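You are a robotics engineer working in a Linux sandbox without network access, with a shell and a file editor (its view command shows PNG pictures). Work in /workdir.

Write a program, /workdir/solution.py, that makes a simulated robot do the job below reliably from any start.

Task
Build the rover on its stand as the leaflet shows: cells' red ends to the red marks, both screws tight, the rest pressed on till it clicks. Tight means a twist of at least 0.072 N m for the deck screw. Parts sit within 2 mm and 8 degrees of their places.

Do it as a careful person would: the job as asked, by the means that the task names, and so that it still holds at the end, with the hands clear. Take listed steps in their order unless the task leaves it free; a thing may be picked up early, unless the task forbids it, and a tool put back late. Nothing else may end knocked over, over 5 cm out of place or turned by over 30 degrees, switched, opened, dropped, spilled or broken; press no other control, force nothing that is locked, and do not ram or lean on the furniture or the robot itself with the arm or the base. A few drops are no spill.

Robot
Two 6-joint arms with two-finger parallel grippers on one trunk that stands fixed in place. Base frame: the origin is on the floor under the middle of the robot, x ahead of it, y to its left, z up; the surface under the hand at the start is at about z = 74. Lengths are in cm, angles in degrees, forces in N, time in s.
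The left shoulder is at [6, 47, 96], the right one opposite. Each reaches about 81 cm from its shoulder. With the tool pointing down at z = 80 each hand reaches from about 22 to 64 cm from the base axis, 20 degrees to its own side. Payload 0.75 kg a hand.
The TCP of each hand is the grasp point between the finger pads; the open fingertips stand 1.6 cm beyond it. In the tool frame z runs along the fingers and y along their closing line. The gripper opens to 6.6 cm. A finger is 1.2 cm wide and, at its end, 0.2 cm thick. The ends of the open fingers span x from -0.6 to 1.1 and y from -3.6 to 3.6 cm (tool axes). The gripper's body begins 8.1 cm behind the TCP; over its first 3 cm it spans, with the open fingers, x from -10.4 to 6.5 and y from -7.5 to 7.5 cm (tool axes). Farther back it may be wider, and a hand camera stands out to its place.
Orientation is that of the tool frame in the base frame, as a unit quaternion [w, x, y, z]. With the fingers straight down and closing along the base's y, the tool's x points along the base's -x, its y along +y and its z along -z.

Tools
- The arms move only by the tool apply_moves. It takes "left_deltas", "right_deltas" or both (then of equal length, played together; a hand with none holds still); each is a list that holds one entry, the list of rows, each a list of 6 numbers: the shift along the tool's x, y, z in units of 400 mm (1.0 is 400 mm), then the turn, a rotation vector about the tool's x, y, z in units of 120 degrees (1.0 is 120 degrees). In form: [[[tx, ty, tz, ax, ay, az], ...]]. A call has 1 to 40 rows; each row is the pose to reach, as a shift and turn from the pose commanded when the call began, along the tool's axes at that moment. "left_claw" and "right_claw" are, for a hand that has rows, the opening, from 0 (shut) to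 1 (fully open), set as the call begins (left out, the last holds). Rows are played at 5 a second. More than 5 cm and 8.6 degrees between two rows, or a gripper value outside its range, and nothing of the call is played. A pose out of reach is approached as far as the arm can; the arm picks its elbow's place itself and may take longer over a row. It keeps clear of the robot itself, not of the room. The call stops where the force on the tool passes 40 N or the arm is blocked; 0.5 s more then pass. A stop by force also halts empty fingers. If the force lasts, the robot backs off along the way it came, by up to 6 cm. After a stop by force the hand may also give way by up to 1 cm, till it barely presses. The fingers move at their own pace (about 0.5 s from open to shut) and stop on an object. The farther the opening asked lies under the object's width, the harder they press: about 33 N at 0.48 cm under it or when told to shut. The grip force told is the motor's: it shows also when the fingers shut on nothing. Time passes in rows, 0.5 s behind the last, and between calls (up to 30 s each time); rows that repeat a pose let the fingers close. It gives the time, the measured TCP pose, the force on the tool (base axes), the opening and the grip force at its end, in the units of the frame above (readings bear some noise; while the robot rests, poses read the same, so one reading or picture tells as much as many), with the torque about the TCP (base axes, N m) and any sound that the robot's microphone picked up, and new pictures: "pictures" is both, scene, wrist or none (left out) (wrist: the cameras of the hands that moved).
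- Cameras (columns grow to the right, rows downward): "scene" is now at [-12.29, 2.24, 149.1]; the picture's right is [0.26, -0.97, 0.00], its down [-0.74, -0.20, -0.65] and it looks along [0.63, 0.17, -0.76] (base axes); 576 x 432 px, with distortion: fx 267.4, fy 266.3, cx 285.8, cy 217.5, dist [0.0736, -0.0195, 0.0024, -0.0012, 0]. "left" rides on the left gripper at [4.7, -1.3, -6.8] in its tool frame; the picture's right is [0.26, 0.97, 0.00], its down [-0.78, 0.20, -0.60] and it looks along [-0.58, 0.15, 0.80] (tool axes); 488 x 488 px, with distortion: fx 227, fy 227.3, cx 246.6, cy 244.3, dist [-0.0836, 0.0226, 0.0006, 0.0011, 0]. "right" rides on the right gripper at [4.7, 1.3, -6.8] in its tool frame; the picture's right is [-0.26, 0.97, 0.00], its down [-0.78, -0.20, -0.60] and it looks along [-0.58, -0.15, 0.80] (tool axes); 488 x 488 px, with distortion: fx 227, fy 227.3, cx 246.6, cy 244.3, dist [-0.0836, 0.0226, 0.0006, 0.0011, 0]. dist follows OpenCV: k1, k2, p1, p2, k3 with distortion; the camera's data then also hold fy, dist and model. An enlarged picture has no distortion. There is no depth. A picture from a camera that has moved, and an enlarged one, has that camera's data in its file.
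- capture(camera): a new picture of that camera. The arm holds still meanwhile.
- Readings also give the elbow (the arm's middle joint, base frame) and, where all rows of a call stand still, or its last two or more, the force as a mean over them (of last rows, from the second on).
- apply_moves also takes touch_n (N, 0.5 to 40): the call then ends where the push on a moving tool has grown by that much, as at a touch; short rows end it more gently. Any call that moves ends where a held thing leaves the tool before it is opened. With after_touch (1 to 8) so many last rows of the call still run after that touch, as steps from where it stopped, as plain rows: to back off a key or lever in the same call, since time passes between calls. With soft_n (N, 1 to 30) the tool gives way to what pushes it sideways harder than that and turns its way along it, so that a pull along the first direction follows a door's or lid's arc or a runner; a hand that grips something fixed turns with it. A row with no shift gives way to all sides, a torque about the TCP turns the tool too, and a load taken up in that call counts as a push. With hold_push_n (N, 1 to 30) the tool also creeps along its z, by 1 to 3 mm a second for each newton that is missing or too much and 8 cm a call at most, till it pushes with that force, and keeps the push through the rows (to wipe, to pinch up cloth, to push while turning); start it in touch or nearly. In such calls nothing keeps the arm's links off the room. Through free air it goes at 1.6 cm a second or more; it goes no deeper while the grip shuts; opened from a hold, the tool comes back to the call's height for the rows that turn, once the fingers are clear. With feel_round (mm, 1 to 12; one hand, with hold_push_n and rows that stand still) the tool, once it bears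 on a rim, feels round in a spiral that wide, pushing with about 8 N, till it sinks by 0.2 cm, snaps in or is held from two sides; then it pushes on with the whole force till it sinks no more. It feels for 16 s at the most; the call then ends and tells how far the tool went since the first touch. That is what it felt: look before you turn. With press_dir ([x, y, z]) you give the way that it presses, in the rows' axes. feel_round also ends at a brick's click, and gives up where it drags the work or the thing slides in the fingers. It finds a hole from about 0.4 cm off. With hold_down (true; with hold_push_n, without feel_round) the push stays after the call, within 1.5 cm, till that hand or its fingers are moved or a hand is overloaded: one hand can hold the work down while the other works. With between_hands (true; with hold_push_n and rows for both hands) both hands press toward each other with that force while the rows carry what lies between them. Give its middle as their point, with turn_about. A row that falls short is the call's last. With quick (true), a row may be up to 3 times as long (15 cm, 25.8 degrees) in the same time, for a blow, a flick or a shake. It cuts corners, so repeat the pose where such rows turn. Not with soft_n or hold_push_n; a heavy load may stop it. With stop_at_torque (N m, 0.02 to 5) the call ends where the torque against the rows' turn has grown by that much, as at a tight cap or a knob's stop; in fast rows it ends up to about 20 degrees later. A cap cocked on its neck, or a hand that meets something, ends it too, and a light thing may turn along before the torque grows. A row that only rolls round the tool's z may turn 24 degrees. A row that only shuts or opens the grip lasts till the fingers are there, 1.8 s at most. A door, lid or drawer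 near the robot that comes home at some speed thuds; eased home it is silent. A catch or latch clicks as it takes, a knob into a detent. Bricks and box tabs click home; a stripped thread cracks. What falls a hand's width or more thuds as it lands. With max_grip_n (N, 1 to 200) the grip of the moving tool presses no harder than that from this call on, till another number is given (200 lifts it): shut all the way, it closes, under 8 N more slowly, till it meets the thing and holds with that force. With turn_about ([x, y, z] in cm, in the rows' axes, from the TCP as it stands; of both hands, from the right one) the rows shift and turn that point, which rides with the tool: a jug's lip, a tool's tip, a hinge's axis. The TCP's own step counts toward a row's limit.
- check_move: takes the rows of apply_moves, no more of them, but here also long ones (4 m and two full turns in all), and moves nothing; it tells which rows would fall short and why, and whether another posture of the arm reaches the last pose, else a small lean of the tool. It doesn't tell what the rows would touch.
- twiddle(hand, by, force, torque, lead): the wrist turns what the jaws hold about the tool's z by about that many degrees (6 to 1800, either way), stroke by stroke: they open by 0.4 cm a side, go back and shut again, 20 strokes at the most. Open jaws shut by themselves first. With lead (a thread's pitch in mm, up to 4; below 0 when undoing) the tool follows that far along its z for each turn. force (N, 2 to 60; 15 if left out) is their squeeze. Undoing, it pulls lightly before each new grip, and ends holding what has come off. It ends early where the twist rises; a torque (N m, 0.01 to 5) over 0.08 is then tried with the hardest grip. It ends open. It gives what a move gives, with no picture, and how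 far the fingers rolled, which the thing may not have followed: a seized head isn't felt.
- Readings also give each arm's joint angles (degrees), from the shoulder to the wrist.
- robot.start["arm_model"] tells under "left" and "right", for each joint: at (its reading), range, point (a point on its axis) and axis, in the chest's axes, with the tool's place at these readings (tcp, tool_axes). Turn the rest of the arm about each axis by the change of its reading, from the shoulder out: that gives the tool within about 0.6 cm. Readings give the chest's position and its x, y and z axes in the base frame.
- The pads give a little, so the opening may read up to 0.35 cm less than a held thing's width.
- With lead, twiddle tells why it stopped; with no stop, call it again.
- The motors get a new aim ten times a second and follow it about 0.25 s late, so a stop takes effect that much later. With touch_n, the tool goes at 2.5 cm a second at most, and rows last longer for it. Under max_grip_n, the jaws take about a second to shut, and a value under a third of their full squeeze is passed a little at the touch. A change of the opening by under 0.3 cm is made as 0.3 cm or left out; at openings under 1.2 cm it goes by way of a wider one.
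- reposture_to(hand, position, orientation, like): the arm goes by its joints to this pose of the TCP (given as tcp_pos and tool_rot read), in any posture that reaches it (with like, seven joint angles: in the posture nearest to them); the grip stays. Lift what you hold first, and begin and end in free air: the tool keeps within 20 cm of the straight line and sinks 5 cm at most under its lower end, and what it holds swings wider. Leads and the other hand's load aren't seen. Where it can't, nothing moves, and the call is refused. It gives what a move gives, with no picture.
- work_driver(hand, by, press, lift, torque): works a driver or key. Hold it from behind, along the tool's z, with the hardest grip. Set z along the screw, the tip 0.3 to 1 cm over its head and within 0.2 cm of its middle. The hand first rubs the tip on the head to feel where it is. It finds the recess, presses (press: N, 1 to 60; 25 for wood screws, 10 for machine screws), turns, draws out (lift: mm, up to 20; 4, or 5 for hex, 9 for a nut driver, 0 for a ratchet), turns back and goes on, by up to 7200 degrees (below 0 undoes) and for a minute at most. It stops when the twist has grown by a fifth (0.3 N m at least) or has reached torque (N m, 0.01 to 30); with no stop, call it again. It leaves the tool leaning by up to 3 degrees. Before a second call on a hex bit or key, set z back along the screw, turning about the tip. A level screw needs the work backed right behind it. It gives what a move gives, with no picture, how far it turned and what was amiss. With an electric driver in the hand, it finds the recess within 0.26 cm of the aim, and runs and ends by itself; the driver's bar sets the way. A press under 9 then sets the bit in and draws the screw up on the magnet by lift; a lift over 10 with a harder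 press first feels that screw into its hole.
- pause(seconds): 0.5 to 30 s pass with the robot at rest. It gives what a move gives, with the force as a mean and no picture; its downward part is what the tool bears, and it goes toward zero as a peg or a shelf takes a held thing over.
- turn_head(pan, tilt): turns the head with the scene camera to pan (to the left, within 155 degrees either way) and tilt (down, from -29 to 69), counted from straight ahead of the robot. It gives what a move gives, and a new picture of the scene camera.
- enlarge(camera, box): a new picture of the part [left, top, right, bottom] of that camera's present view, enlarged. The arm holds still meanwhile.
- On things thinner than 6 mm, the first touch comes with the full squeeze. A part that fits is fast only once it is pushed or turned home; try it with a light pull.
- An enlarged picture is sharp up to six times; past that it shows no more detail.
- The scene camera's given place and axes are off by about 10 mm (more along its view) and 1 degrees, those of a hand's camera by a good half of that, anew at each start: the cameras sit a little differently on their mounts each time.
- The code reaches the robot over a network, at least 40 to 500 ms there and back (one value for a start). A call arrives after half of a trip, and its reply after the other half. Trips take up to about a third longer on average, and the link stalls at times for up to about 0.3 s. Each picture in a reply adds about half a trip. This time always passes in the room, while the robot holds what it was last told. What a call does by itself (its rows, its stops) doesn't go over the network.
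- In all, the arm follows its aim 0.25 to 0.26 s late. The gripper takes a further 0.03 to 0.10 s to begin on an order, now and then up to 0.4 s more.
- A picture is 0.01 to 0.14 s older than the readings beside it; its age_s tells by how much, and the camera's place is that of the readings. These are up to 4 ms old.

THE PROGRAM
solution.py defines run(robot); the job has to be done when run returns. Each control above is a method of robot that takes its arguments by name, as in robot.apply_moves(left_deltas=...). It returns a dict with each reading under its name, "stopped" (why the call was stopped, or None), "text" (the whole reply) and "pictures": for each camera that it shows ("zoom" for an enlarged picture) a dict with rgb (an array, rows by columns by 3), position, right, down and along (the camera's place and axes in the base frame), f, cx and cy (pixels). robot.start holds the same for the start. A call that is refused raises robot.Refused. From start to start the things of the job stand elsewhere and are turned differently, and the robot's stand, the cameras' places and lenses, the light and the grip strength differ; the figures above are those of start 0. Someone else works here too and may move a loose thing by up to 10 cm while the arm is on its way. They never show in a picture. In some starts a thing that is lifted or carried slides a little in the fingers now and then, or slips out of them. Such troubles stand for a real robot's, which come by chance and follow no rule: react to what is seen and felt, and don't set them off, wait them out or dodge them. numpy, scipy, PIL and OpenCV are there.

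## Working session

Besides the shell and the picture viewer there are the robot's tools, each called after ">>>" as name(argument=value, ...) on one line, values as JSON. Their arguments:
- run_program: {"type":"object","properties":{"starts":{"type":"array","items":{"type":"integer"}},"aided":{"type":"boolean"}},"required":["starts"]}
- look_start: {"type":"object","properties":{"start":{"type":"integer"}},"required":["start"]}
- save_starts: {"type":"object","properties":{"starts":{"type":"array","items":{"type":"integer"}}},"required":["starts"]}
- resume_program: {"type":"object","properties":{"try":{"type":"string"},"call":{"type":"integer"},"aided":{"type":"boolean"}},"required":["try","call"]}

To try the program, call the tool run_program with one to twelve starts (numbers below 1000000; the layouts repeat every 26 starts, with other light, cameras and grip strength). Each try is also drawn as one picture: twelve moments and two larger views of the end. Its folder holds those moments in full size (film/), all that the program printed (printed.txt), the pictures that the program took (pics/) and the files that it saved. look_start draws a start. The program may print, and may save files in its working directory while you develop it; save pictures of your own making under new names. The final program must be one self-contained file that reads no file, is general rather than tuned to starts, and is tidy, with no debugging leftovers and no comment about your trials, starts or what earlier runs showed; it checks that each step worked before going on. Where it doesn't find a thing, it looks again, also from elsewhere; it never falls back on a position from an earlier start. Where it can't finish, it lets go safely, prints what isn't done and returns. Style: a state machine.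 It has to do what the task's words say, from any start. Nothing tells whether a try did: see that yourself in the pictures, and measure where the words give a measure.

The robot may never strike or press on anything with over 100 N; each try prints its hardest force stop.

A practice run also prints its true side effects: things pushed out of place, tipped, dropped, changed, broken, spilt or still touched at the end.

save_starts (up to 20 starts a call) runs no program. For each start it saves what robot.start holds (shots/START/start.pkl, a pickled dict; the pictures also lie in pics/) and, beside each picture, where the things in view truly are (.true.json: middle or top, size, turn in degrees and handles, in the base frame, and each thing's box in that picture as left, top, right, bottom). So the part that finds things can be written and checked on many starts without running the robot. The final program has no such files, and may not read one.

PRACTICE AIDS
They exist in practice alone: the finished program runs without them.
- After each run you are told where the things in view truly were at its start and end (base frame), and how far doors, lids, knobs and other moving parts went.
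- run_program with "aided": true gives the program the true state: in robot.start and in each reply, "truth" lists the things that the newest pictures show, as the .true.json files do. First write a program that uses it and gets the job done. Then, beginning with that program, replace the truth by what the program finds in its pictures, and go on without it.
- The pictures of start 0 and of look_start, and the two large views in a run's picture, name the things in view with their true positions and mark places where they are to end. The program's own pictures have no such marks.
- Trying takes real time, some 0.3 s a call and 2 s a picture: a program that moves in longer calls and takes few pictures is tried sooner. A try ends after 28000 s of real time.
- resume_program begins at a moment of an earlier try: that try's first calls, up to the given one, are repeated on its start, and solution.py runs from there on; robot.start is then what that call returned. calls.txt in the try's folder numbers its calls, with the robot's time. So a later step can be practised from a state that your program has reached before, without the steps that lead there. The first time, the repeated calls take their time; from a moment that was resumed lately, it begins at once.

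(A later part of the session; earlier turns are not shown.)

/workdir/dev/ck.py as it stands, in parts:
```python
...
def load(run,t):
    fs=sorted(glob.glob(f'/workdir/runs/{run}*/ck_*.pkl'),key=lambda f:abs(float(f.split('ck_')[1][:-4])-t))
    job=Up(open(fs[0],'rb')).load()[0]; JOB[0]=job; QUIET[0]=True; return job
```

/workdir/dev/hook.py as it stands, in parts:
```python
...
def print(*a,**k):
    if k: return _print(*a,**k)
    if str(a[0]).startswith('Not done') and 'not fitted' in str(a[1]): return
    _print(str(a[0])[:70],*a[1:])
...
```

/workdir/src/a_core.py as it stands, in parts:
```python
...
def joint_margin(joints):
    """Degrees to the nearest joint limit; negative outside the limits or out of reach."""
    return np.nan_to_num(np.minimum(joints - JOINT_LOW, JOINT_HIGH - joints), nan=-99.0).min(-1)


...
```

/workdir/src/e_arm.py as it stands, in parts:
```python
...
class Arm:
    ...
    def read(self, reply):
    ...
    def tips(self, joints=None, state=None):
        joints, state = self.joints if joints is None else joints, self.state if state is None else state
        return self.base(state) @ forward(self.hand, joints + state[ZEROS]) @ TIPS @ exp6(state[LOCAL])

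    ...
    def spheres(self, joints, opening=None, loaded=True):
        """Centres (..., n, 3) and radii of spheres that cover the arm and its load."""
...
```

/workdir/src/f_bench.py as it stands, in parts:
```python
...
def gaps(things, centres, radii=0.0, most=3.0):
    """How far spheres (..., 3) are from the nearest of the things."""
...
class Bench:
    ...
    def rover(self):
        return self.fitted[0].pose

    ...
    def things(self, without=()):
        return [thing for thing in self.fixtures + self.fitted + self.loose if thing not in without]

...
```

View /workdir/v/a.png

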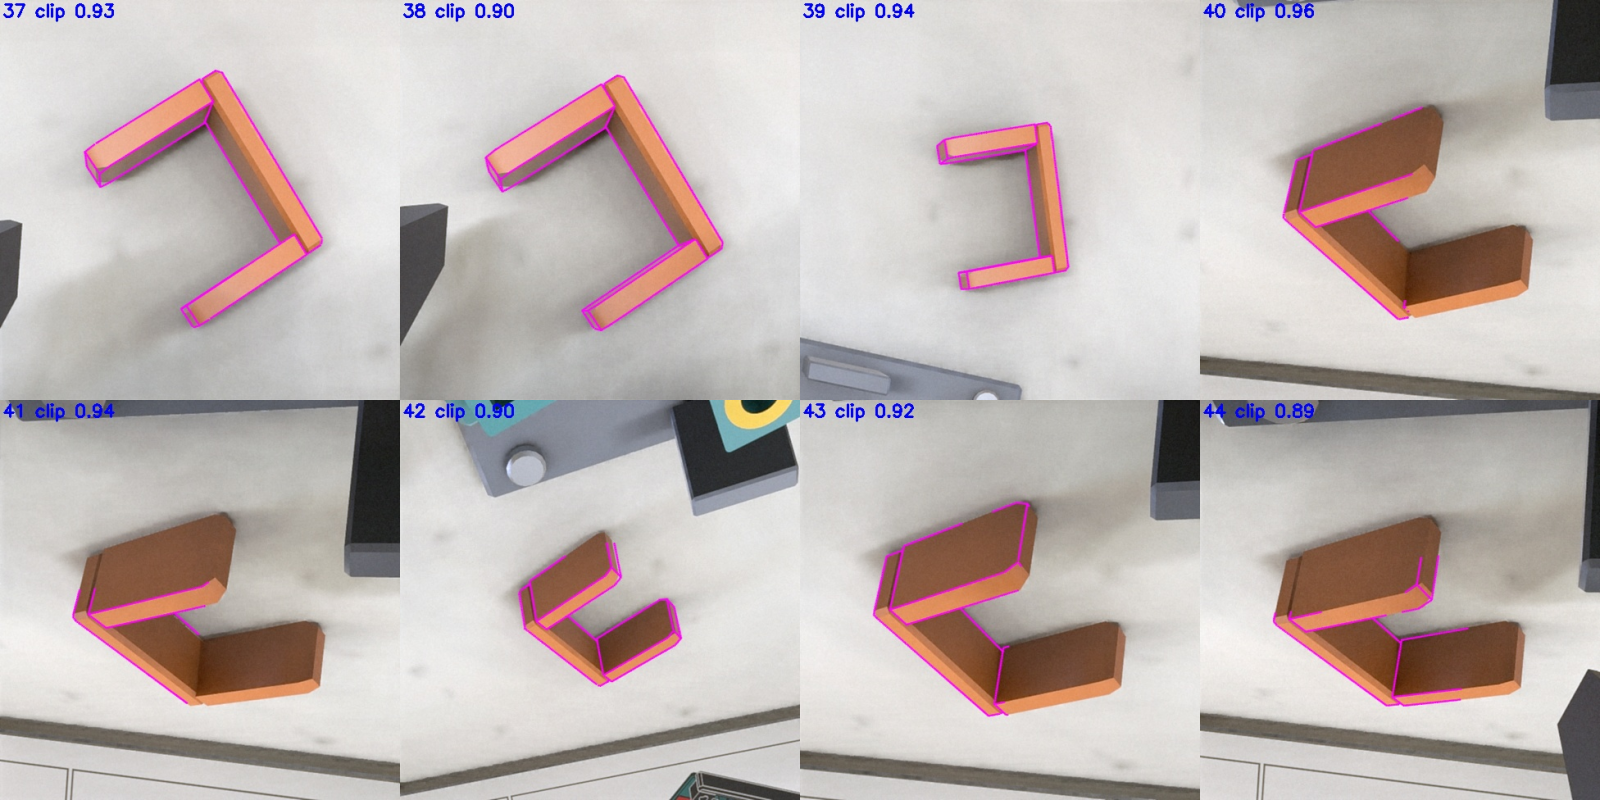

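```bash
cd /workdir && cat src/g_plan.py
```

```text
# ---------------------------------------------------------------- planning how to handle a part

class Seat:
    """Where a part belongs on the rover, and how it gets there: along a way, of which the stroke lies in the fit.

    A part whose fit leaves no room for the fingers is let go a short drop over it."""

    def __init__(self, kind, t, stroke, spots, way=-EZ, lean=(0, 0, 0), drop=0.0):
        self.kind, self.pose, self.stroke, self.way, self.thrust = kind, t, stroke, way, way + lean
        self.goal, self.spots = shift(*-drop * way) @ t, np.array(spots, float)  # spots to press, in the part's frame
        self.clicks = kind not in ("motor", "cell", "deck", "screw")
        self.tips_rover = kind in ("motor", "clip", "bumper", "deck", "screw", "antenna", "wheel")
        self.burden = -self.thrust[2] * (19 if self.clicks else 8)  # N, downward


SEATS = [Seat("motor", shift(3.6, 3.975, 1.125), 0.8, [(0, 0.2, 1.125)]),
         Seat("motor", shift(-3.6, 3.975, 1.125) @ spin(0, 180, 0), 0.8, [(0, 0.2, -1.125)]),
         *[Seat("clip", shift(3.6 * side, 2.2, 0), 2.3, [(0, 0, 2.7)], lean=(0, -0.1, 0)) for side in (1, -1)],
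         Seat("cell", shift(0, -1.0, 0.925) @ spin(0, 0, 180), 0.4, [(0, 0, 0.925)], drop=0.45),
         Seat("cell", shift(0, -4.1, 0.925), 0.4, [(0, 0, 0.925)], drop=0.45),
         Seat("bumper", shift(0, -6.4, 0), 0.95, [(0, -0.6, 0.6), (4.2, 0, 1.25), (-4.2, 0, 1.25)], lean=(0, 0.15, 0)),
         Seat("deck", shift(0, 0, DECK_TOP), 0.85, [(0, 0.5, 0)]),
         *[Seat("screw", shift(x, y, DECK_TOP + SCREW_RISE), 0.8, [(0, 0, 0.41)]) for x, y in SCREW_HOLES],
         Seat("controller", shift(0, 0.89, DECK_TOP), 0.6, [(0, 0, 1.17)], lean=(0, -0.05, 0)),
         Seat("shield", shift(0, 0.6, DECK_TOP + 1.0), 0.6, [(0, 0, 1.8)], lean=(0, -0.05, 0)),
         Seat("sonar", shift(0, -4.89, DECK_TOP), 0.7, [(0, 0.13, 3.12)], lean=(0, 0.15, 0)),
         Seat("antenna", shift(0, 5.08, DECK_TOP), 0.8, [(0, 0, 6.0)]),
         Seat("red dome", shift(2, -3.1, DECK_TOP), 0.7, [(0, 0, 2.0)]),
         Seat("green dome", shift(-2, -3.1, DECK_TOP), 0.7, [(0, 0, 2.0)]),
         *[Seat("wheel", spin(0, 90 - 90 * side, 0) @ shift(5.55, 5.95, 1.125 * side), 1.1, [(1.88, 0, 0)], -side * EX,
                (0, 0, -0.08)) for side in (1, -1)]]

# Spots of parts, in their frames, on which a hand can hold the rover down.
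HOLDS = {"chassis": [(x, y, 0) for x in (-4.35, 4.35) for y in (-3.7, -2.5, -0.8, 0.3)] + [(-2, -3.9, 0), (2, -3.9, 0)],
         "deck": [(x, y, 0) for x in (-0.7, 0.7) for y in (-3.8, -2.5, 0.2)], "shield": [(0, -0.35, 1.8)]}

# For each kind: the middle of a grip, the line on which the fingers close, the width there, and how poor a grip it is.
DOME_GRIPS = [((0, 0, 1.1), EX, 1.3, 0), ((0, 0, 1.0), EZ, 2.0, 1.5)]
GRIPS = {
    "motor": [((0, y, z), EX, 1.87, abs(y - 0.1)) for y in (0.1, 0.8, -1.6) for z in (0.35, -0.35)]
    + [((0, 0.1, 0), EZ, 2.25, 0.5)],
    "clip": [((0, 0, 1.9), EX, 3.4, 0), ((0, 0, 2.45), EY, 1.2, 0.3)] + [((x, 0, 1.35), EZ, 2.7, 1.5) for x in (-1.5, 1.5)],
    "cell": [((x, 0, 0), EY, 1.85, 0.5 * abs(x)) for x in (0, -1, 1, -2.2, 2.2)],
    "bumper": [((x, -1.27, 0.9), EY, 0.625, 0.4 * abs(x)) for x in (0, -0.4, 0.4, -2.4, 2.4)]
    + [((x, -0.44, 0.7), EY, 2.28, 2.5) for x in (-4.2, 4.2)] + [((x, 0.1, 0.7), EX, 1.4, 3) for x in (-4.2, 4.2)],
    "deck": [((0, y, -0.3), EX, 5.79, 0.5 * abs(y - 0.3)) for y in (0.3, -1.2, 1.8, -3.5, 4.1)],
    "screw": [((0, 0, 0.2), EX, 0.9, 0), ((0, 0, -0.43), EZ, 1.68, 2.5)],
    "controller": [((0, y, 0.65), EX, 3.8, 0.6 * abs(y)) for y in (0, -1.5, 1.5)] + [((0, 0, 0.65), EY, 5.6, 0.7)],
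    "shield": [((0, 0, 0.75), EX, 3.4, 0), ((0, 0, 1.1), EY, 3.52, 0.3)],
    "sonar": [((0, 0, 0.6), EX, 2.78, 0), ((0, 0.13, 1.9), EX, 4.5, 0.4), ((0, 0.13, 1.56), EZ, 3.12, 1.5)],
    "red dome": DOME_GRIPS, "green dome": DOME_GRIPS,
    "antenna": [((0, 0, 1.1), EX, 1.57, 0), ((0, 0, 2.7), EX, 0.55, 3)],
    "wheel": [((0.93, 0, 0), EY, 5.2, 0), ((0.94, 0, 1.3), EX, 1.88, 1.0)]}
BITES = ((0, 0.25, 0), (0, 0.55, 0.2), (0, 0.02, 0.8), (0.25, 0.2, 0.5), (-0.25, 0.2, 0.5))  # sideways, deep, how poor
SIGHT = unit((-4.4, 0, 8.5))  # from a hand's camera to its fingertips, in their frame
PICK_SLACK, RELEASE_SLACK, HELD_GIVE, APPROACH = 1.1, 0.5, 0.12, 4.0
RELAY_COST, AWKWARD = 5.0, 9.0
DRIVER_WIDTH, DRIVER_LIFT, DRIVER_WEIGHT = 4.2, 7.5, 3.0


def symmetries(kind):
    if kind in ROUND:
        return np.array([spin(*ROUND[kind] * angle) for angle in range(0, 360, 15)])
    return np.array([spin(0, 0, angle) for angle in ((0, 180) if kind in ("clip", "shield") else (0,))])


class Grasps:
    """Ways to hold a kind of part, as poses of the fingertips in the part's frame.

    Each has a width, a cost, and a depth by which the fingers may seem to cut into other things."""

    def __init__(self, kind, poses, widths, costs, gives):
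        self.kind, self.poses, self.widths, self.costs, self.gives = kind, poses, widths, costs, gives

    def around(self, t):
        """The poses (symmetry, grasp) of the fingertips on a part at a pose."""
        return t @ symmetries(self.kind)[:, None] @ self.poses

    def with_that_of(self, arm):
        return Grasps(self.kind, np.vstack([self.poses, inv(arm.held())[None]]), np.r_[self.widths, arm.opening + 0.1],
                      np.r_[self.costs, 0], np.r_[self.gives, HELD_GIVE])

    def likeness(self, grasp):
        """How alike each of the grasps is to another, from 0 to 1."""
        apart = np.linalg.norm(self.poses[:, :3, 3] - grasp[:3, 3], axis=1)
        return np.exp(-apart - 3 * np.linalg.norm(self.poses[:, :3, 2] - grasp[:3, 2], axis=1))


@functools.cache
def grasps_of(kind):
    found = []
    for middle, across, width, poor in GRIPS[kind]:
        base = pose(np.c_[np.roll(across, -1), across, np.roll(across, 1)], middle)
        for flip, angle, (side, deep, worse) in itertools.product((0, 180), range(0, 360, 10), BITES):
            found.append((base @ spin(0, angle, 0) @ spin(0, 0, flip) @ shift(side, 0, deep), width, poor + worse, 0.03))
    columns = [np.array(column) for column in zip(*found)]
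    if kind in ("screw", "antenna"):  # seen along their axes, these don't show how they sit
        columns[2] += 3 * ramp((abs(columns[0][:, 2, :3] @ SIGHT) - 0.7) / 0.25)
    keep = gaps([Thing(kind, np.eye(4))], *hand_spheres(columns[0], columns[1] + 0.1)).min(1) > -0.03
    return Grasps(kind, *[column[keep] for column in columns])


def way_in(tips):
    """The way on which fingertips come down to their poses: half along the fingers, half from above."""
    return APPROACH * unit(tips[..., :3, 2] - EZ)


def backed(tips, way):
    out = tips.copy()
    out[..., :3, 3] -= way
    return out


def over_table(tips, opening):
    """How high the lowest corner of the fingertips is over the table."""
    return tips[..., 2, 3] - 0.5 * abs(tips[..., 2, 0]) - (opening / 2 + 0.15) * abs(tips[..., 2, 1]) - TABLE_TOP


def shortfall(room, wanted, weight):
    return np.where(room < 0, np.inf, weight * ramp(1 - room / wanted) ** 2)


def hand_costs(arm, tips, openings, things, lead_in, gives=0.03, slack=0.0):
    """How awkward it is for an arm to work at poses (..., 4, 4) of its fingertips; infinite where it can't.

    The hand comes and goes on its usual way, and also on a lead-in, with the fingers closer by the slack."""
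    shape, tips = tips.shape[:-2], tips.reshape(-1, 4, 4)
    openings, gives = (np.broadcast_to(values, shape).ravel() for values in (openings, gives))
    costs = np.full(len(tips), np.inf)
    lowest = over_table(tips, openings) + gives
    body = (tips[:, 2, :3] @ HAND_SPHERES[:, :3].T - HAND_SPHERES[:, 3]).min(1) + tips[:, 2, 3] - TABLE_TOP
    live = np.nonzero((lowest > 0) & (body > 0))[0]
    ways = [way_in(tips[live]), np.broadcast_to(lead_in, (len(live), 3))]
    joints = arm.solve(np.array([tips[live]] + [backed(tips[live], way) for way in ways]))
    found = (shortfall(joint_margin(joints).min(0), 12, 3) + shortfall(lowest[live], 0.2, 1.5)
             + shortfall(body[live] - 0.4, 1.7, 4) + 0.6 * (1 + tips[live, 2, 2])
             + 4 * ramp((0.8 - tips[live, 2, :3] @ unit(arm.mount[:3, 3])) / 0.5) ** 2)
    if things:
        some = np.nonzero(found < np.inf)[0]
        room = np.inf
        for way, closer in zip(ways, (0, slack)):
            centres, radii = arm.spheres(joints[0, some], openings[live[some]] - closer, False)
            for share in (0, 0.2, 0.5, 1):
                room = np.minimum(room, gaps(things, centres - way[some, None] * share, radii))
        found[some] += (shortfall(room[:, radii == 0].min(1) + gives[live[some]], 0.4, 5)
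                        + shortfall(room[:, radii > 0].min(1) - 0.2, 1.9, 7))
    costs[live] = found
    return costs.reshape(shape)


def easiest(arms, tips, openings, penalties, things, lead_in=-2.5 * EZ):
    """Of many poses of the fingertips the least awkward one for any of some arms, as cost, arm and index."""
    best, (openings, penalties) = (np.inf, None, None), np.broadcast_arrays(openings, penalties, tips[:, 0, 0])[:2]
    for arm in arms:
        costs = hand_costs(arm, tips, openings, (), lead_in) + penalties
        for some in np.array_split(np.argsort(costs), len(costs) // 300 + 1):
            if costs[some[0]] >= best[0]:
                break
            found = hand_costs(arm, tips[some], openings[some], things, lead_in) + penalties[some]
            if found.min() < best[0]:
                best = found.min(), arm, some[found.argmin()]
    return best


class Options:
    """For each arm and grasp, the cheapest of some variants of a pose of the fingertips.

    Obstacles are taken into account only for those that come into question."""

    def __init__(self, bench, tips, openings, penalties, gives, things, lead_in=-2.5 * EZ, slack=0.0):
        self.bench, self.tips, self.things, self.lead_in, self.slack = bench, tips, things, lead_in, slack
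        self.openings, self.penalties, self.gives = (np.broadcast_to(values, tips.shape[:2]) for values in (
            np.minimum(openings, FULL_OPENING), penalties, gives))
        self.all = np.array([hand_costs(arm, tips, self.openings, (), lead_in, gives) for arm in bench.arms]) + penalties
        self.costs, self.checked, self.extra = self.all.min(1), np.zeros(self.all.shape, bool), np.zeros(self.all.shape)

    def check(self, side, grasp, rest):
        """Whether the best variant of a grasp was checked already; if not, the most promising options now are."""
        if self.checked[side, self.all[side, :, grasp].argmin(), grasp]:
            return True
        promise = np.where(self.checked[side], np.inf, self.all[side] + rest)
        promise[self.all[side, :, grasp].argmin(), grasp] = -1
        order = np.argsort(promise.ravel())[:60]
        some = np.unravel_index(order[promise.ravel()[order] < np.inf], promise.shape)
        self.all[side][some] = self.penalties[some] + self.extra[side][some] + hand_costs(
            self.bench.arms[side], self.tips[some], self.openings[some], self.things, self.lead_in, self.gives[some],
            self.slack)
        self.checked[side][some], self.costs = True, self.all.min(1)
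        return False

    def disfavour(self, side, tips, cost):
        """Gives an extra cost to the options with an arm's fingertips near a pose. False if they had it already."""
        alike = np.linalg.norm((self.tips - tips)[..., :3, :] * [1, 1, 1, 0.3], axis=(2, 3)) < 0.6
        more = np.maximum(cost * alike - self.extra[side], 0)
        self.extra[side] += more
        self.all[side] += more
        self.costs = self.all.min(1)
        return more.any()

    def chosen(self, side, grasp):
        variant = self.all[side, :, grasp].argmin()
        return self.tips[variant, grasp], self.openings[variant, grasp]


def pick_options(bench, part, grasps, shunned, things):
    """The grasps on a lying part, also askew: it then turns into line as the fingers close."""
    straight = grasps.around(part.pose)
    tips, askew = [], np.repeat([0, -12, 12, -24, 24], len(straight))[:, None]
    for angle in askew[::len(straight), 0]:
        tips.append(straight.copy())
        tips[-1][..., :3, :3] = turn(0, 0, angle) @ straight[..., :3, :3]
    tips = np.concatenate(tips)
    penalties = grasps.costs + abs(askew) / 6 + 8 * tips[..., 2, 1] ** 2 + 2 * sum(map(grasps.likeness, shunned))
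    return Options(bench, tips, grasps.widths + PICK_SLACK + abs(askew) * (0.02 + 0.008 * grasps.widths), penalties,
                   grasps.gives, things)


def pick_cost(bench, part, things):
    """How awkward it is to get any proper grasp on a part among things."""
    options = pick_options(bench, part, grasps_of(part.kind), (), things)
    while options.costs.min() < np.inf and not options.check(*np.unravel_index(options.costs.argmin(), options.costs.shape), 0):
        pass
    return options.costs.min()


def holding_options(bench, arm, grasps):
    """The one option of an arm that holds a part already, by the last of the grasps."""
    options = Options(bench, grasps.around(arm.tips() @ arm.held())[:1], arm.opening, np.inf, 0, ())
    options.checked[:], options.costs[bench.arms.index(arm), -1] = True, 0
    return options


def free_places(bench, part, count):
    """Places on the table that are well clear of everything else, spread out and near to the arms."""
    places = np.array(list(itertools.product(np.arange(24, 56.0), np.arange(-50, 51.0), [TABLE_TOP + 0.6])))
    places = places[bench.inside(places) > 0.5 * part.shape.radius - 2]
    room = gaps(bench.things([part]), places, most=7.0)
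    chosen = []
    while len(chosen) < count and len(places):
        best = (room - 0.05 * places[:, 0] - 0.03 * abs(places[:, 1])).argmax()
        chosen.append(places[best] - 0.6 * EZ)
        apart = np.linalg.norm(places - places[best], axis=1) > 8
        places, room = places[apart], room[apart]
    return chosen


class Plan:
    """The next move with a part: to its seat if one grasp will do for that, else to a place on the table."""

    def __init__(self, bench, part, seat, relays, shunned):
        self.part, self.cost, grasps = part, np.inf, grasps_of(part.kind)
        holder = next((arm for arm in bench.arms if arm.load is part), None)
        grasps = grasps.with_that_of(holder) if holder else grasps
        self.picks = (holding_options(bench, holder, grasps) if holder
                      else pick_options(bench, part, grasps, shunned, bench.things()))
        penalties = 2 * grasps.costs + 4 * sum(map(grasps.likeness, shunned))
        self.stops = [Options(bench, grasps.around(bench.rover @ seat.goal), grasps.widths + RELEASE_SLACK, penalties,
                              grasps.gives, bench.things([part]), bench.rover[:3, :3] @ seat.way * (seat.stroke + 1.5),
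                              RELEASE_SLACK)]
        if relays:
            self.add_stops(bench, grasps)
        for _ in range(300):
            moves = self.cheapest()
            if not moves or (all([options.check(side, grasp, rest) for options, side, grasp, rest in moves])
                             and self.leaves_room(bench, seat, *moves[-1][1:3])):
                break
        else:
            return
        if moves:
            (_, side, grasp, rest), (stop, *_) = moves[:2]
            self.arm, self.cost = bench.arms[side], self.picks.costs[side, grasp] + rest[grasp]
            self.grasp, self.width = grasps.poses[grasp], grasps.widths[grasp]
            tips, self.opening = self.picks.chosen(side, grasp)
            self.pick = inv(part.pose) @ tips
            self.goal, self.direct = stop.chosen(side, grasp)[0] @ inv(self.grasp), stop is self.stops[0]

    def leaves_room(self, bench, seat, side, grasp):
        """Whether a way of fitting the part stands; one that keeps the other hand from holding the rover gets dearer."""
        stop, (tips, opening) = self.stops[0], self.stops[0].chosen(side, grasp)
        if not seat.tips_rover:
            return True
        hold, _ = holding_pose(bench, bench.arms[side], [backed(tips, stop.lead_in), tips], opening,
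                               apply(bench.rover @ seat.pose, seat.spots[0]), seat.burden)
        return hold is not None or not stop.disfavour(side, tips, 14 if seat.clicks else 7)

    def add_stops(self, bench, grasps):
        kind, others = self.part.kind, bench.things([self.part])
        for place in free_places(bench, self.part, 9):
            for rest, risk in TABLE_RESTS[kind]:
                for t in yawed(kind, [rest], place, 20):
                    room = gaps(others, apply(t, SHAPES[kind].hull)).min()
                    if room > 1:
                        tips = grasps.around(t)
                        tips = tips if upright(kind, t) or kind not in ROUND else tips[::12]
                        self.stops.append(Options(bench, tips, grasps.widths + PICK_SLACK,
                                                  grasps.costs + risk + (3 - room) / 4, grasps.gives, others))

    def cheapest(self):
        """The cheapest chain of pickings and settings down, each as options, arm, grasp and the cost of the rest."""
        costs = np.array([stop.costs for stop in self.stops])
        onward = [np.r_[0, np.full(len(costs) - 1, np.inf)]]
        for _ in range(2 if len(costs) > 1 else 0):
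            carried = (costs + onward[-1][:, None, None]).min(0)
            onward.append(np.r_[0, RELAY_COST + (costs[1:] + carried).min((1, 2))])
        moves, source = [], self.picks
        for later in onward[::-1]:
            options = costs + later[:, None, None]
            total = source.costs + options.min(0)
            if total.min() == np.inf:
                return None
            side, grasp = np.unravel_index(total.argmin(), total.shape)
            stop = self.stops[options[:, side, grasp].argmin()]
            moves += [(source, side, grasp, options.min(0)[side]), (stop, side, grasp, source.costs[side])]
            if stop is self.stops[0]:
                return moves
            source = stop


class Shift:
    """A plan to pinch a part anyhow and put it down at a free place, where it is easier to get at."""

    def __init__(self, bench, part, holder=None):
        self.part, self.width, self.direct = part, None, False
        if holder:
            self.cost, self.arm, tips, self.opening = 0, holder, holder.tips(), holder.opening + PICK_SLACK
            part.pose = tips @ holder.held()
        else:
            self.cost, self.arm, tips, self.opening = self.pinch(bench, part, bench.things())
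        places, others = free_places(bench, part, 9), bench.things([part])
        if self.cost == np.inf or not places:
            self.cost = np.inf
            return
        self.pick = self.grasp = inv(part.pose) @ tips
        to_plumb = Rotation.align_vectors([-EZ], [tips[:3, 2]])[0].as_rotvec(degrees=True)
        for share in (0, 0.33, 0.67, 1):
            tipped = spin(*share * to_plumb) @ part.pose
            points = apply(tipped, part.shape.hull)
            foot = np.r_[points.mean(0)[:2], min(points[:, 2].min(), over_table(tipped @ self.grasp, self.opening) + TABLE_TOP)]
            goals = np.array([shift(*place) @ spin(0, 0, yaw) @ shift(*-foot) @ tipped
                              for place in places for yaw in range(0, 360, 10)])
            room = np.array([gaps(others, apply(t, part.shape.hull)).min() for t in goals])
            cost, _, best = easiest([self.arm], goals @ self.grasp, self.opening, shortfall(room - 0.5, 2.5, 4), others)
            if cost < np.inf:
                self.goal = goals[best]
                return
        self.cost = np.inf

    @staticmethod
    def pinch(bench, part, things, count=30000):
        """The least awkward of many pinches on the middles of a part's pieces, as cost, arm, pose and opening."""
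        random, sizes = bench.random, np.diff(part.shape.bounds, axis=1)[:, 0]
        middles = np.vstack([(part.shape.bounds.mean(1) + share * sizes * np.eye(3)[sizes.argmax(1)])[sizes.min(1) > 0.3]
                             for share in (0, 0, -0.25, 0.25)])
        angles = random.uniform((0, 120, -20), (360, 180, 20), (count, 3)) + np.outer(random.choice((0, 180), count), EZ)
        tips = np.tile(shift(*part.centre), (count, 1, 1))
        tips[:, :3, :3] = Rotation.from_euler("ZYZ", angles, degrees=True).as_matrix()
        margins = np.max([joint_margin(arm.solve(tips)) for arm in bench.arms], axis=0)
        tips = random.choice(tips[margins >= min(-4, np.quantile(margins, 0.98))], count)
        bites, middles = random.uniform((-0.3, 0, 0.1), (0.3, 0, 0.4), (count, 3)), random.choice(middles, count)
        tips[:, :3, 3] = apply(part.pose, middles) + (tips[:, :3, :3] @ bites[..., None])[..., 0]
        openings = random.choice((1.6, 2.2, 3.0, 4.0, 5.2, FULL_OPENING), count)
        across = abs(tips[:, :3, 1] @ part.pose[:3, :3])
        if part.kind in ROUND:
            across = np.c_[across @ ROUND[part.kind], np.linalg.norm(across * (1 - ROUND[part.kind]), axis=1)]
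        penalties = (8 * (1 - across.max(1)) + 8 * tips[:, 2, 1] ** 2 + 0.15 * openings + 3 * (0.4 - bites[:, 2])
                     + 0.3 * np.linalg.norm(middles - part.shape.centre, axis=1))
        cost, arm, best = easiest(bench.arms, tips, openings, penalties, things)
        return cost, arm, tips[best], openings[best]


def shift_plan(bench, part):
    """The best plan to shift a part, or, if that makes it much easier, first one that is in the way."""
    plan = Shift(bench, part)
    for other in sorted(bench.loose, key=lambda other: norm(other.centre - part.centre)):
        if plan.cost > AWKWARD and other is not part and norm(other.centre - part.centre) < 20 and other.shifts < 2:
            if Shift.pinch(bench, part, bench.things([other]))[0] + 3 < plan.cost:
                first = Shift(bench, other)
                if first.cost < plan.cost:
                    return first
    return plan


def best_plan(bench, parts, seat, shunned=()):
    """The best plan for any of some like parts; grasps like the shunned ones are avoided."""
    best = min((Plan(bench, part, seat, False, shunned) for part in parts), key=lambda plan: plan.cost)
    if best.cost > RELAY_COST + 3:
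        best = min([best] + [Plan(bench, part, seat, True, shunned) for part in parts], key=lambda plan: plan.cost)
    for part in parts:
        if best.cost == np.inf:
            holder = next((arm for arm in bench.arms if arm.load is part), None)
            best = Shift(bench, part, holder) if holder else shift_plan(bench, part)
    if best.cost == np.inf:
        raise Trouble(f"there is no way to bring the {seat.kind} to its place")
    return best


def pressing_pose(arms, points, penalties, way, things):
    """The easiest pose of shut fingertips that press along a way on one of some points, as cost, arm, pose and point."""
    angles = np.array(list(itertools.product(range(0, 360, 20), (0, 14, 28, 40, 50, 60), range(0, 360, 30))))
    tips = np.tile(np.eye(4), (len(angles), 1, 1))
    tips[:, :3, :3] = (Rotation.align_vectors([way], [EZ])[0] * Rotation.from_euler("ZYZ", angles, degrees=True)).as_matrix()
    tips[:, :3, 3] = -np.clip(3 * tips[:, :3, 0] @ way, -0.5, 0.5)[:, None] * tips[:, :3, 0]
    awkward = angles[:, 1] ** 2 / 900 + 3 * abs(tips[:, :3, 1] @ way)
    placed = np.concatenate([shift(*point) @ tips for point in points])
    cost, arm, best = easiest(arms, backed(placed, 0.45 * way), 0, np.add.outer(penalties, awkward).ravel(), things, 2 * way)
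    return (cost, arm, placed[best], best // len(tips)) if arm else (cost, None, None, None)


def holding_spots(bench):
    return np.array([apply(thing.pose, spot) for thing in bench.fitted for spot in HOLDS.get(thing.kind, ())])


def holding_pose(bench, arm, poses, opening, place, force):
    """Where and how hard the other hand holds the rover down while an arm goes through some poses and presses at a place."""
    spots, along = holding_spots(bench), apply(inv(bench.rover), place)[1]
    edge = min(STAND_BARS, key=lambda y: abs(along - y))
    needed = force * abs(along - np.clip(along, *STAND_BARS)) / abs(apply(inv(bench.rover), spots)[:, 1] - edge)
    things = bench.things() + [thing for tips in poses + [backed(poses[-1], way_in(poses[-1]))]
                               for thing in obstacles(arm, arm.solve(tips), opening)]
    _, helper, tips, best = pressing_pose([bench.other(arm)], spots, needed / 3, -EZ, things)
    return (tips, np.clip(needed[best] + 5, 10, 22)) if helper else (None, 0)


def poking_pose(bench, seat, spot):
    """The arm and the pose with which to press on a spot of a part, best so that the other hand can hold the rover."""
    found = []
    for arm in bench.arms:
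        cost, able, tips, _ = pressing_pose([arm], [spot], [0], bench.rover[:3, :3] @ seat.way, bench.things())
        if able:
            unheld = seat.tips_rover and holding_pose(bench, arm, [tips], 0, spot, seat.burden)[0] is None
            found.append((cost + 14 * unheld, arm, tips))
    return min(found, key=lambda option: option[0], default=(0, None, None))[1:]


def driving_pose(bench, arm, grasp, head):
    """The easiest pose of the driver with its bit on a screw's head, and its cost."""
    poses = np.array([shift(*head) @ spin(0, 0, yaw) for yaw in range(0, 360, 5)])
    cost, _, best = easiest([arm], poses @ grasp, DRIVER_WIDTH, 0, bench.things([bench.driver]))
    return poses[best or 0], cost


def driver_grasp(bench, heads):
    """An arm and a grasp on the driver's side with which it gets to the screws, and from which its camera sees the bit."""
    found = []
    for arm, yaw, tilt, height, bite in itertools.product(bench.arms, range(0, 360, 90), range(40, 95, 10), (13.3, 15.3),
                                                          (0.9, 1.5)):
        grasp = shift(0, 0, height) @ spin(0, 0, yaw) @ spin(0, 180 - tilt, 0) @ spin(0, 0, 180) @ shift(0, 0, bite)
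        eye = apply(grasp, arm.mount[:3, 3])
        cost = hand_costs(arm, (bench.driver.pose @ grasp)[None], FULL_OPENING, bench.things(), -DRIVER_LIFT * EZ)[0]
        cost += 8 * ramp((0.26 - abs(eye[:2]).max() / eye[2]) / 0.08) + (1.5 - bite)
        for head in heads:
            cost += driving_pose(bench, arm, grasp, head)[1] if cost < np.inf else 0
        found.append((cost, arm, grasp))
    cost, arm, grasp = min(found, key=lambda option: option[0])
    if cost == np.inf:
        raise Trouble("there is no way to bring the driver to the screws")
    return arm, grasp
```

```bash
cd /workdir && cat dev/ck.py; ls runs/038_start2/ck_* | head -5; cat > dev/t31.py <<'E'
exec(open('/workdir/dev/ck.py').read())
job=load('038_start2',132.3); b=job.bench
T=np.loadtxt('/workdir/runs/038_start2/torque.txt')
# find rows near the clip
for i,r in enumerate(T[:75]):
    a=b.arms[int(r[0])]; q=r[7:13]; t=a.tips(q)
    if i<20 or a.hand!='left': continue
    c,rad=a.spheres(q,3.0,False)
    out=[]
    for th in b.things():
        g=gaps([th],c,rad)
        if g.min()<2.5: out.append((th.kind,round(g.min(),1),int(g.argmin())))
    print(i,t[:3,3].round(1),(r[1:7]-q).round(1),r[13:16],joint_margin(q).round(0),out)
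print(b.rover[:3,3])
E
python3 dev/t31.py
```

```text
# exec'd helper: load a checkpoint offline
import os,sys,glob
_cwd=os.getcwd(); os.makedirs('/tmp/w',exist_ok=True); os.chdir('/tmp/w')
exec(''.join(open(f).read() for f in sorted(glob.glob('/workdir/src/*.py')))+open('/workdir/dev/hook.py').read())
os.chdir(_cwd); print=_print
def load(run,t):
    fs=sorted(glob.glob(f'/workdir/runs/{run}*/ck_*.pkl'),key=lambda f:abs(float(f.split('ck_')[1][:-4])-t))
    job=Up(open(fs[0],'rb')).load()[0]; JOB[0]=job; QUIET[0]=True; return job
runs/038_start2/ck_132.2.pkl
runs/038_start2/ck_172.8.pkl
runs/038_start2/ck_214.3.pkl
runs/038_start2/ck_257.8.pkl
runs/038_start2/ck_317.8.pkl
20 [ 30.6  50.7 110.6] [-0.3 -1.6 -0.7  0.   0.2 -0.4] [ 1.2 -0.8 -4.8] 23.0 []
36 [57.7  0.8 78.5] [ 0.  -0.3 -0.4 -0.2 -0.1  0.2] [-1.2  1.2  2. ] 9.0 [('stand', np.float64(2.4), 70), ('chassis', np.float64(0.2), 112)]
37 [58.5  0.5 76. ] [-0.1 -0.3 -1.3 -0.3  0.5  0.4] [-12.9  10.8   2.8] 4.0 [('stand', np.float64(1.3), 96), ('chassis', np.float64(-0.1), 112), ('wheel', np.float64(2.2), 61), ('clip', np.float64(0.8), 64)]
38 [58.9  0.3 74.8] [ 0.1 -0.3 -1.1 -0.4  0.3  0.5] [-15.1  13.5   3.1] 1.0 [('stand', np.float64(0.4), 112), ('lump', np.float64(2.3), 37), ('chassis', np.float64(-0.5), 114), ('wheel', np.float64(1.7), 61), ('clip', np.float64(0.3), 16)]
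39 [59.   0.1 75.1] [ 0.1 -0.3 -0.6 -0.3  0.3  0.5] [ 4.6 -3.8  2.9] 1.0 [('stand', np.float64(0.7), 112), ('lump', np.float64(2.3), 31), ('chassis', np.float64(-0.3), 114), ('wheel', np.float64(1.8), 61), ('clip', np.float64(0.5), 16)]
40 [58.8  0.3 74.5] [ 0.  -0.7  0.2 -0.1 -0.   0.4] [ 5.7 -6.   8.7] 0.0 [('stand', np.float64(0.2), 112), ('lump', np.float64(2.2), 37), ('chassis', np.float64(-0.6), 114), ('wheel', np.float64(1.6), 61), ('clip', np.float64(0.3), 16)]
41 [58.8  0.3 74.6] [-0.1 -3.4  0.3 -0.1 -0.6  0.2] [-2.4  1.9 -4.1] 1.0 [('stand', np.float64(0.3), 112), ('lump', np.float64(2.2), 37), ('chassis', np.float64(-0.6), 114), ('wheel', np.float64(1.7), 61), ('clip', np.float64(0.3), 16)]
42 [59.4  0.4 75.6] [ 0.1 -2.7  0.6  0.3 -0.5  0. ] [ 5.3 -3.2 -0.7] 1.0 [('stand', np.float64(1.3), 112), ('chassis', np.float64(0.2), 114), ('wheel', np.float64(2.1), 61), ('clip', np.float64(0.5), 12)]
43 [59.4  0.4 75.6] [-0.  -1.9 -0.4  0.  -0.1 -0.1] [ 4.6 -3.4 -0.5] 1.0 [('stand', np.float64(1.3), 112), ('chassis', np.float64(0.2), 114), ('wheel', np.float64(2.1), 61), ('clip', np.float64(0.4), 12)]
44 [58.3  0.9 79. ] [ 0.  -3.5 -0.1  0.2  0.2 -0.3] [ 12.5 -11.9  -7. ] 9.0 [('chassis', np.float64(0.7), 112)]
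45 [54.7  3.8 91.3] [-0.2 -1.  -0.3  0.4 -0.1  0.4] [-17.2  14.9  -4.7] 14.0 []
46 [57.3  1.3 78.2] [ 0.1 -0.5 -0.1 -0.7 -0.5  0.9] [-3.3  2.8  3.9] 10.0 [('stand', np.float64(2.0), 22), ('chassis', np.float64(0.5), 61)]
47 [58.3  1.2 76.1] [-0.   0.1 -1.7 -0.2  0.5  0.3] [-8.5  8.6  3.6] 6.0 [('stand', np.float64(1.5), 42), ('chassis', np.float64(0.1), 61), ('clip', np.float64(1.2), 66)]
48 [59.3  0.6 76. ] [ 0.2  0.5 -0.5  0.   0.1  0.4] [-12.8  12.8  10.9] 3.0 [('stand', np.float64(1.9), 50), ('chassis', np.float64(0.5), 63), ('wheel', np.float64(2.2), 113), ('clip', np.float64(0.6), 68)]
49 [59.4  0.6 76. ] [ 0.4  1.   0.2  0.2  0.5 -0.3] [ 7.2 -4.7 14.1] 3.0 [('stand', np.float64(1.9), 58), ('chassis', np.float64(0.5), 11), ('wheel', np.float64(2.2), 113), ('clip', np.float64(0.6), 68)]
50 [59.3  0.7 75.9] [ 0.4  1.6  0.2  0.4  0.5 -0.6] [-7.1  8.2 17.1] 3.0 [('stand', np.float64(1.8), 50), ('chassis', np.float64(0.5), 63), ('wheel', np.float64(2.2), 112), ('clip', np.float64(0.6), 68)]
51 [59.3  0.7 75.8] [ 0.5  1.7  1.1  0.3 -0.1 -0.5] [ 4.  -0.5 18.9] 2.0 [('stand', np.float64(1.8), 58), ('chassis', np.float64(0.5), 63), ('wheel', np.float64(2.2), 112), ('clip', np.float64(0.5), 68)]
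52 [59.4  0.6 75.8] [ 0.7  2.1  1.   0.3  0.7 -0.4] [ 15.6 -10.1  20.6] 3.0 [('stand', np.float64(1.8), 58), ('chassis', np.float64(0.4), 11), ('wheel', np.float64(2.1), 112), ('clip', np.float64(0.4), 68)]
53 [59.3  0.6 75.8] [ 0.8  2.2  1.  -0.3  0.7 -0.1] [14.8 -9.4 20.9] 3.0 [('stand', np.float64(1.8), 58), ('chassis', np.float64(0.4), 11), ('wheel', np.float64(2.1), 112), ('clip', np.float64(0.4), 68)]
54 [59.4  0.6 76.2] [ 0.  -1.9  0.1 -0.4 -0.5  0.2] [-5.6  4.1  0.7] 3.0 [('stand', np.float64(2.1), 50), ('chassis', np.float64(0.5), 11), ('wheel', np.float64(2.3), 113), ('clip', np.float64(0.8), 68)]
55 [58.3  1.2 80. ] [ 0.1 -3.4  0.2  0.1 -0.  -0.1] [ 15.6 -14.   -4.9] 11.0 [('chassis', np.float64(2.2), 58)]
56 [51.2  0.8 85.4] [ 0.2 -3.3  0.6 -0.5 -0.1  0.3] [ 11.3 -14.3  -2.8] 19.0 []
57 [57.7  1.1 78. ] [-0.1 -0.1 -1.4  0.1  0.  -0.1] [-8.1  6.8  2.1] 9.0 [('stand', np.float64(2.1), 28), ('chassis', np.float64(0.5), 61)]
58 [58.5  0.5 75.8] [-0.1 -0.1 -1.2 -0.2  0.   0.1] [-7.3  6.4  3.6] 4.0 [('stand', np.float64(1.5), 42), ('chassis', np.float64(0.1), 61), ('wheel', np.float64(1.8), 112), ('clip', np.float64(0.8), 16)]
59 [58.9  0.1 74.4] [-0.1 -0.4 -0.9  0.1  0.  -0.1] [-10.3   9.2   4.1] 0.0 [('stand', np.float64(0.7), 61), ('lump', np.float64(1.9), 95), ('chassis', np.float64(-0.1), 63), ('wheel', np.float64(1.4), 112), ('clip', np.float64(0.4), 64)]
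60 [59.   0.1 74.4] [-0.2 -3.4 -0.   0.2  0.2 -0.4] [ 15.9 -16.1  -6.5] 0.0 [('stand', np.float64(0.7), 61), ('lump', np.float64(1.9), 95), ('chassis', np.float64(-0.1), 63), ('wheel', np.float64(1.4), 112), ('clip', np.float64(0.4), 64)]
61 [58.9  0.2 74.4] [-0.1 -3.1 -0.6  0.1  0.4 -0.4] [ 9.2 -8.5 -5.3] 1.0 [('stand', np.float64(0.7), 61), ('lump', np.float64(2.0), 95), ('chassis', np.float64(-0.1), 63), ('wheel', np.float64(1.5), 112), ('clip', np.float64(0.3), 64)]
62 [58.9  0.3 74.5] [-0.1 -3.  -0.4 -0.2 -0.  -0.2] [ 4.5 -5.8  0.7] 1.0 [('stand', np.float64(0.8), 61), ('lump', np.float64(2.1), 95), ('chassis', np.float64(-0.0), 63), ('wheel', np.float64(1.6), 112), ('clip', np.float64(0.3), 64)]
63 [59.   0.3 77.2] [-0.  -3.1 -0.3  0.3  0.1 -0.3] [ 16.2 -15.4  -5.7] 4.0 [('chassis', np.float64(0.8), 61), ('wheel', np.float64(2.3), 113), ('clip', np.float64(1.7), 17)]
64 [31.1 12.4 76.8] [ 0.2 -0.6  0.6 -0.5 -0.2  0.2] [ 1.6 -1.6  3.3] 27.0 []
65 [31.  12.8 74.5] [ 0.  -0.3  0.1 -0.4 -0.2  0.4] [0.2 0.3 2.9] 24.0 []
66 [30.9 12.9 74.5] [ 0.  -1.4 -0.3 -0.2 -0.1  0.1] [-1.2  3.5 -0.2] 24.0 []
67 [30.9 12.8 74.5] [ 0.  -1.4 -0.2 -0.2 -0.1  0.1] [-1.   1.7 -0.4] 24.0 []
68 [30.2 11.9 78.5] [ 0.2 -2.3 -1.  -0.   0.4  0. ] [-0.4  1.7 -5.9] 29.0 []
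69 [ 30.5  50.5 110.6] [-0.3  0.1 -0.9 -0.   0.2 -0.4] [-5.6 -2.3 -6.4] 22.0 []
[47.12  4.1  76.8 ]
```

```bash
cd /workdir && sed -n '/^insert t1040/,/^recover/p' runs/038_start1/notes.txt | grep -v '^   #' | cut -c1-420 | tail -22; tail -5 runs/038_start1/torque.txt; ls runs/038_start1/film | head -20; sed -n '/^insert t260/,/^insert t572/p' runs/038_start1/notes.txt | grep -v '^   #' | cut -c1-120 | head -12
```

```text
 R 0.5: m [-1  1 57] 0.2 F [-3 -2  2]  #173
 R 0: m [-4  5 51] 0.3 F [-1 -1 12]  #173
 R aim [-2  2  0]: m [ -2   4 127] 0.2 F [-7 -7  1]  #175
 R 0.5: m [-21  15 115] 0.7 F [ 0 -1  7]  #175
 R aim [ 4 -2  0]: m [ -6  -6 134] 0.3 F [ 9  8 -4]  #177
 R 0.5: m [-3  0 61] 0.3 F [2 2 3]  #177
 R 0: m [-5  5 37] 0.6 F [ 3  3 15]  #177
 R aim [8 4 0]: m [  9   2 127] 0.4 F [-7 -6  1]  #179
 R 0.5: m [-2 -1 62] 0.5 F [-5 -4  3]  #179
 R 0: m [-6 -2 34] 0.4 F [-2  0 11]  #179
 R 8: m [-6  0 34] 0.6 F [ 1  4 18]  #179
 R 13: m [-6  0 33] 0.7 F [-8 -5 19]  #179
 R 16: m [-7  2 31] 0.8 F [-7 -3 23]  #179
 R 16: m [-8  5 25] 1.1 F [-8 -5 21]  #179
 R 20: m [-6  6 26] 1.0 F [-3  0 27]  #179
 R 20: m [-10  12  22] 1.0 F [-7 -2 27]  #179
 R 24: m [-9 13 23] 0.9 F [-5  0 27]  #179
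 R 24: m [-8 11 23] 1.0 F [-11  -5  29]  #179
 R 27: m [-7 11 23] 0.9 F [-7  0 33]  #179
   > 606 apply_moves stopped in row 2 (right hand): the force on the tool passed its limit at 45 N (the readings are from after the stop); the commanded pose is now the measured one
  !! Trouble('the right arm was stopped: stopped in row 2 (right hand): the force on the tool passed its limit at 45 N (the readings are from after the stop); the commanded pose is now the measured one')
recover t1138 w675 bumper
1 47.253 48.353 75.413 4.808 57.059 -45.454 48.092 44.41 74.696 5.506 56.588 -45.997 -7.0 -0.4 33.1 0.05 -0.39 0.07
1 46.201 49.99 72.121 7.439 61.011 -47.399 47.323 45.767 71.891 7.621 60.303 -47.575 -15.6 -10.0 31.1 0.63 -2.13 -0.19
1 47.736 40.621 71.719 6.648 61.896 -46.596 47.936 43.445 72.097 6.503 62.084 -46.715 -1.5 -0.3 -4.2 0.22 -0.12 -0.02
0 36.66 57.316 61.907 61.897 51.571 76.957 36.748 56.319 61.294 63.405 51.98 77.003 0.3 -0.5 -4.6 0.06 -0.07 -0.07
0 36.739 50.967 61.585 62.077 53.049 79.478 36.568 49.82 60.997 64.306 53.063 78.825 9.1 -7.9 -4.4 -0.01 -0.09 0.13
00_0s.png
01_41s.png
02_81s.png
03_112s.png
04_182s.png
05_272s.png
06_376s.png
07_523s.png
08_729s.png
09_855s.png
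10_1001s.png
11_1147s.png
insert t260 w160 motor
  hold 10 [-4.35 -3.7   0.  ] 60
 R aim [0 0 0]: m [  8  15 112] 0.6 F [3 0 2]  #59
 R 0.35: m [-11   5  70] 0.2 F [ -9 -13   4]  #59
 R aim [ 0 -2  0]: m [  9  10 113] 0.3 F [ -6 -13   1]  #62
 R 0.35: m [-9  8 80] 0.6 F [5 3 3]  #62
 R aim [-2 -2  0]: m [ 10   9 111] 0.1 F [ 10   7 -10]  #65
 R 0.35: m [-1 10 87] 0.5 F [-3 -9  2]  #65
 R aim [-2 -2  0]: m [ 15  10 109] 0.2 F [ -3 -13  -3]  #68
 R 0.35: m [-1 13 98] 0.7 F [ -6 -15   2]  #68
 R aim [-2 -4  0]: m [ 10  10 113] 0.6 F [  0 -11  -2]  #71
 R 0.35: m [  3  25 119] 0.7 F [ 2 -7  3]  #71
```

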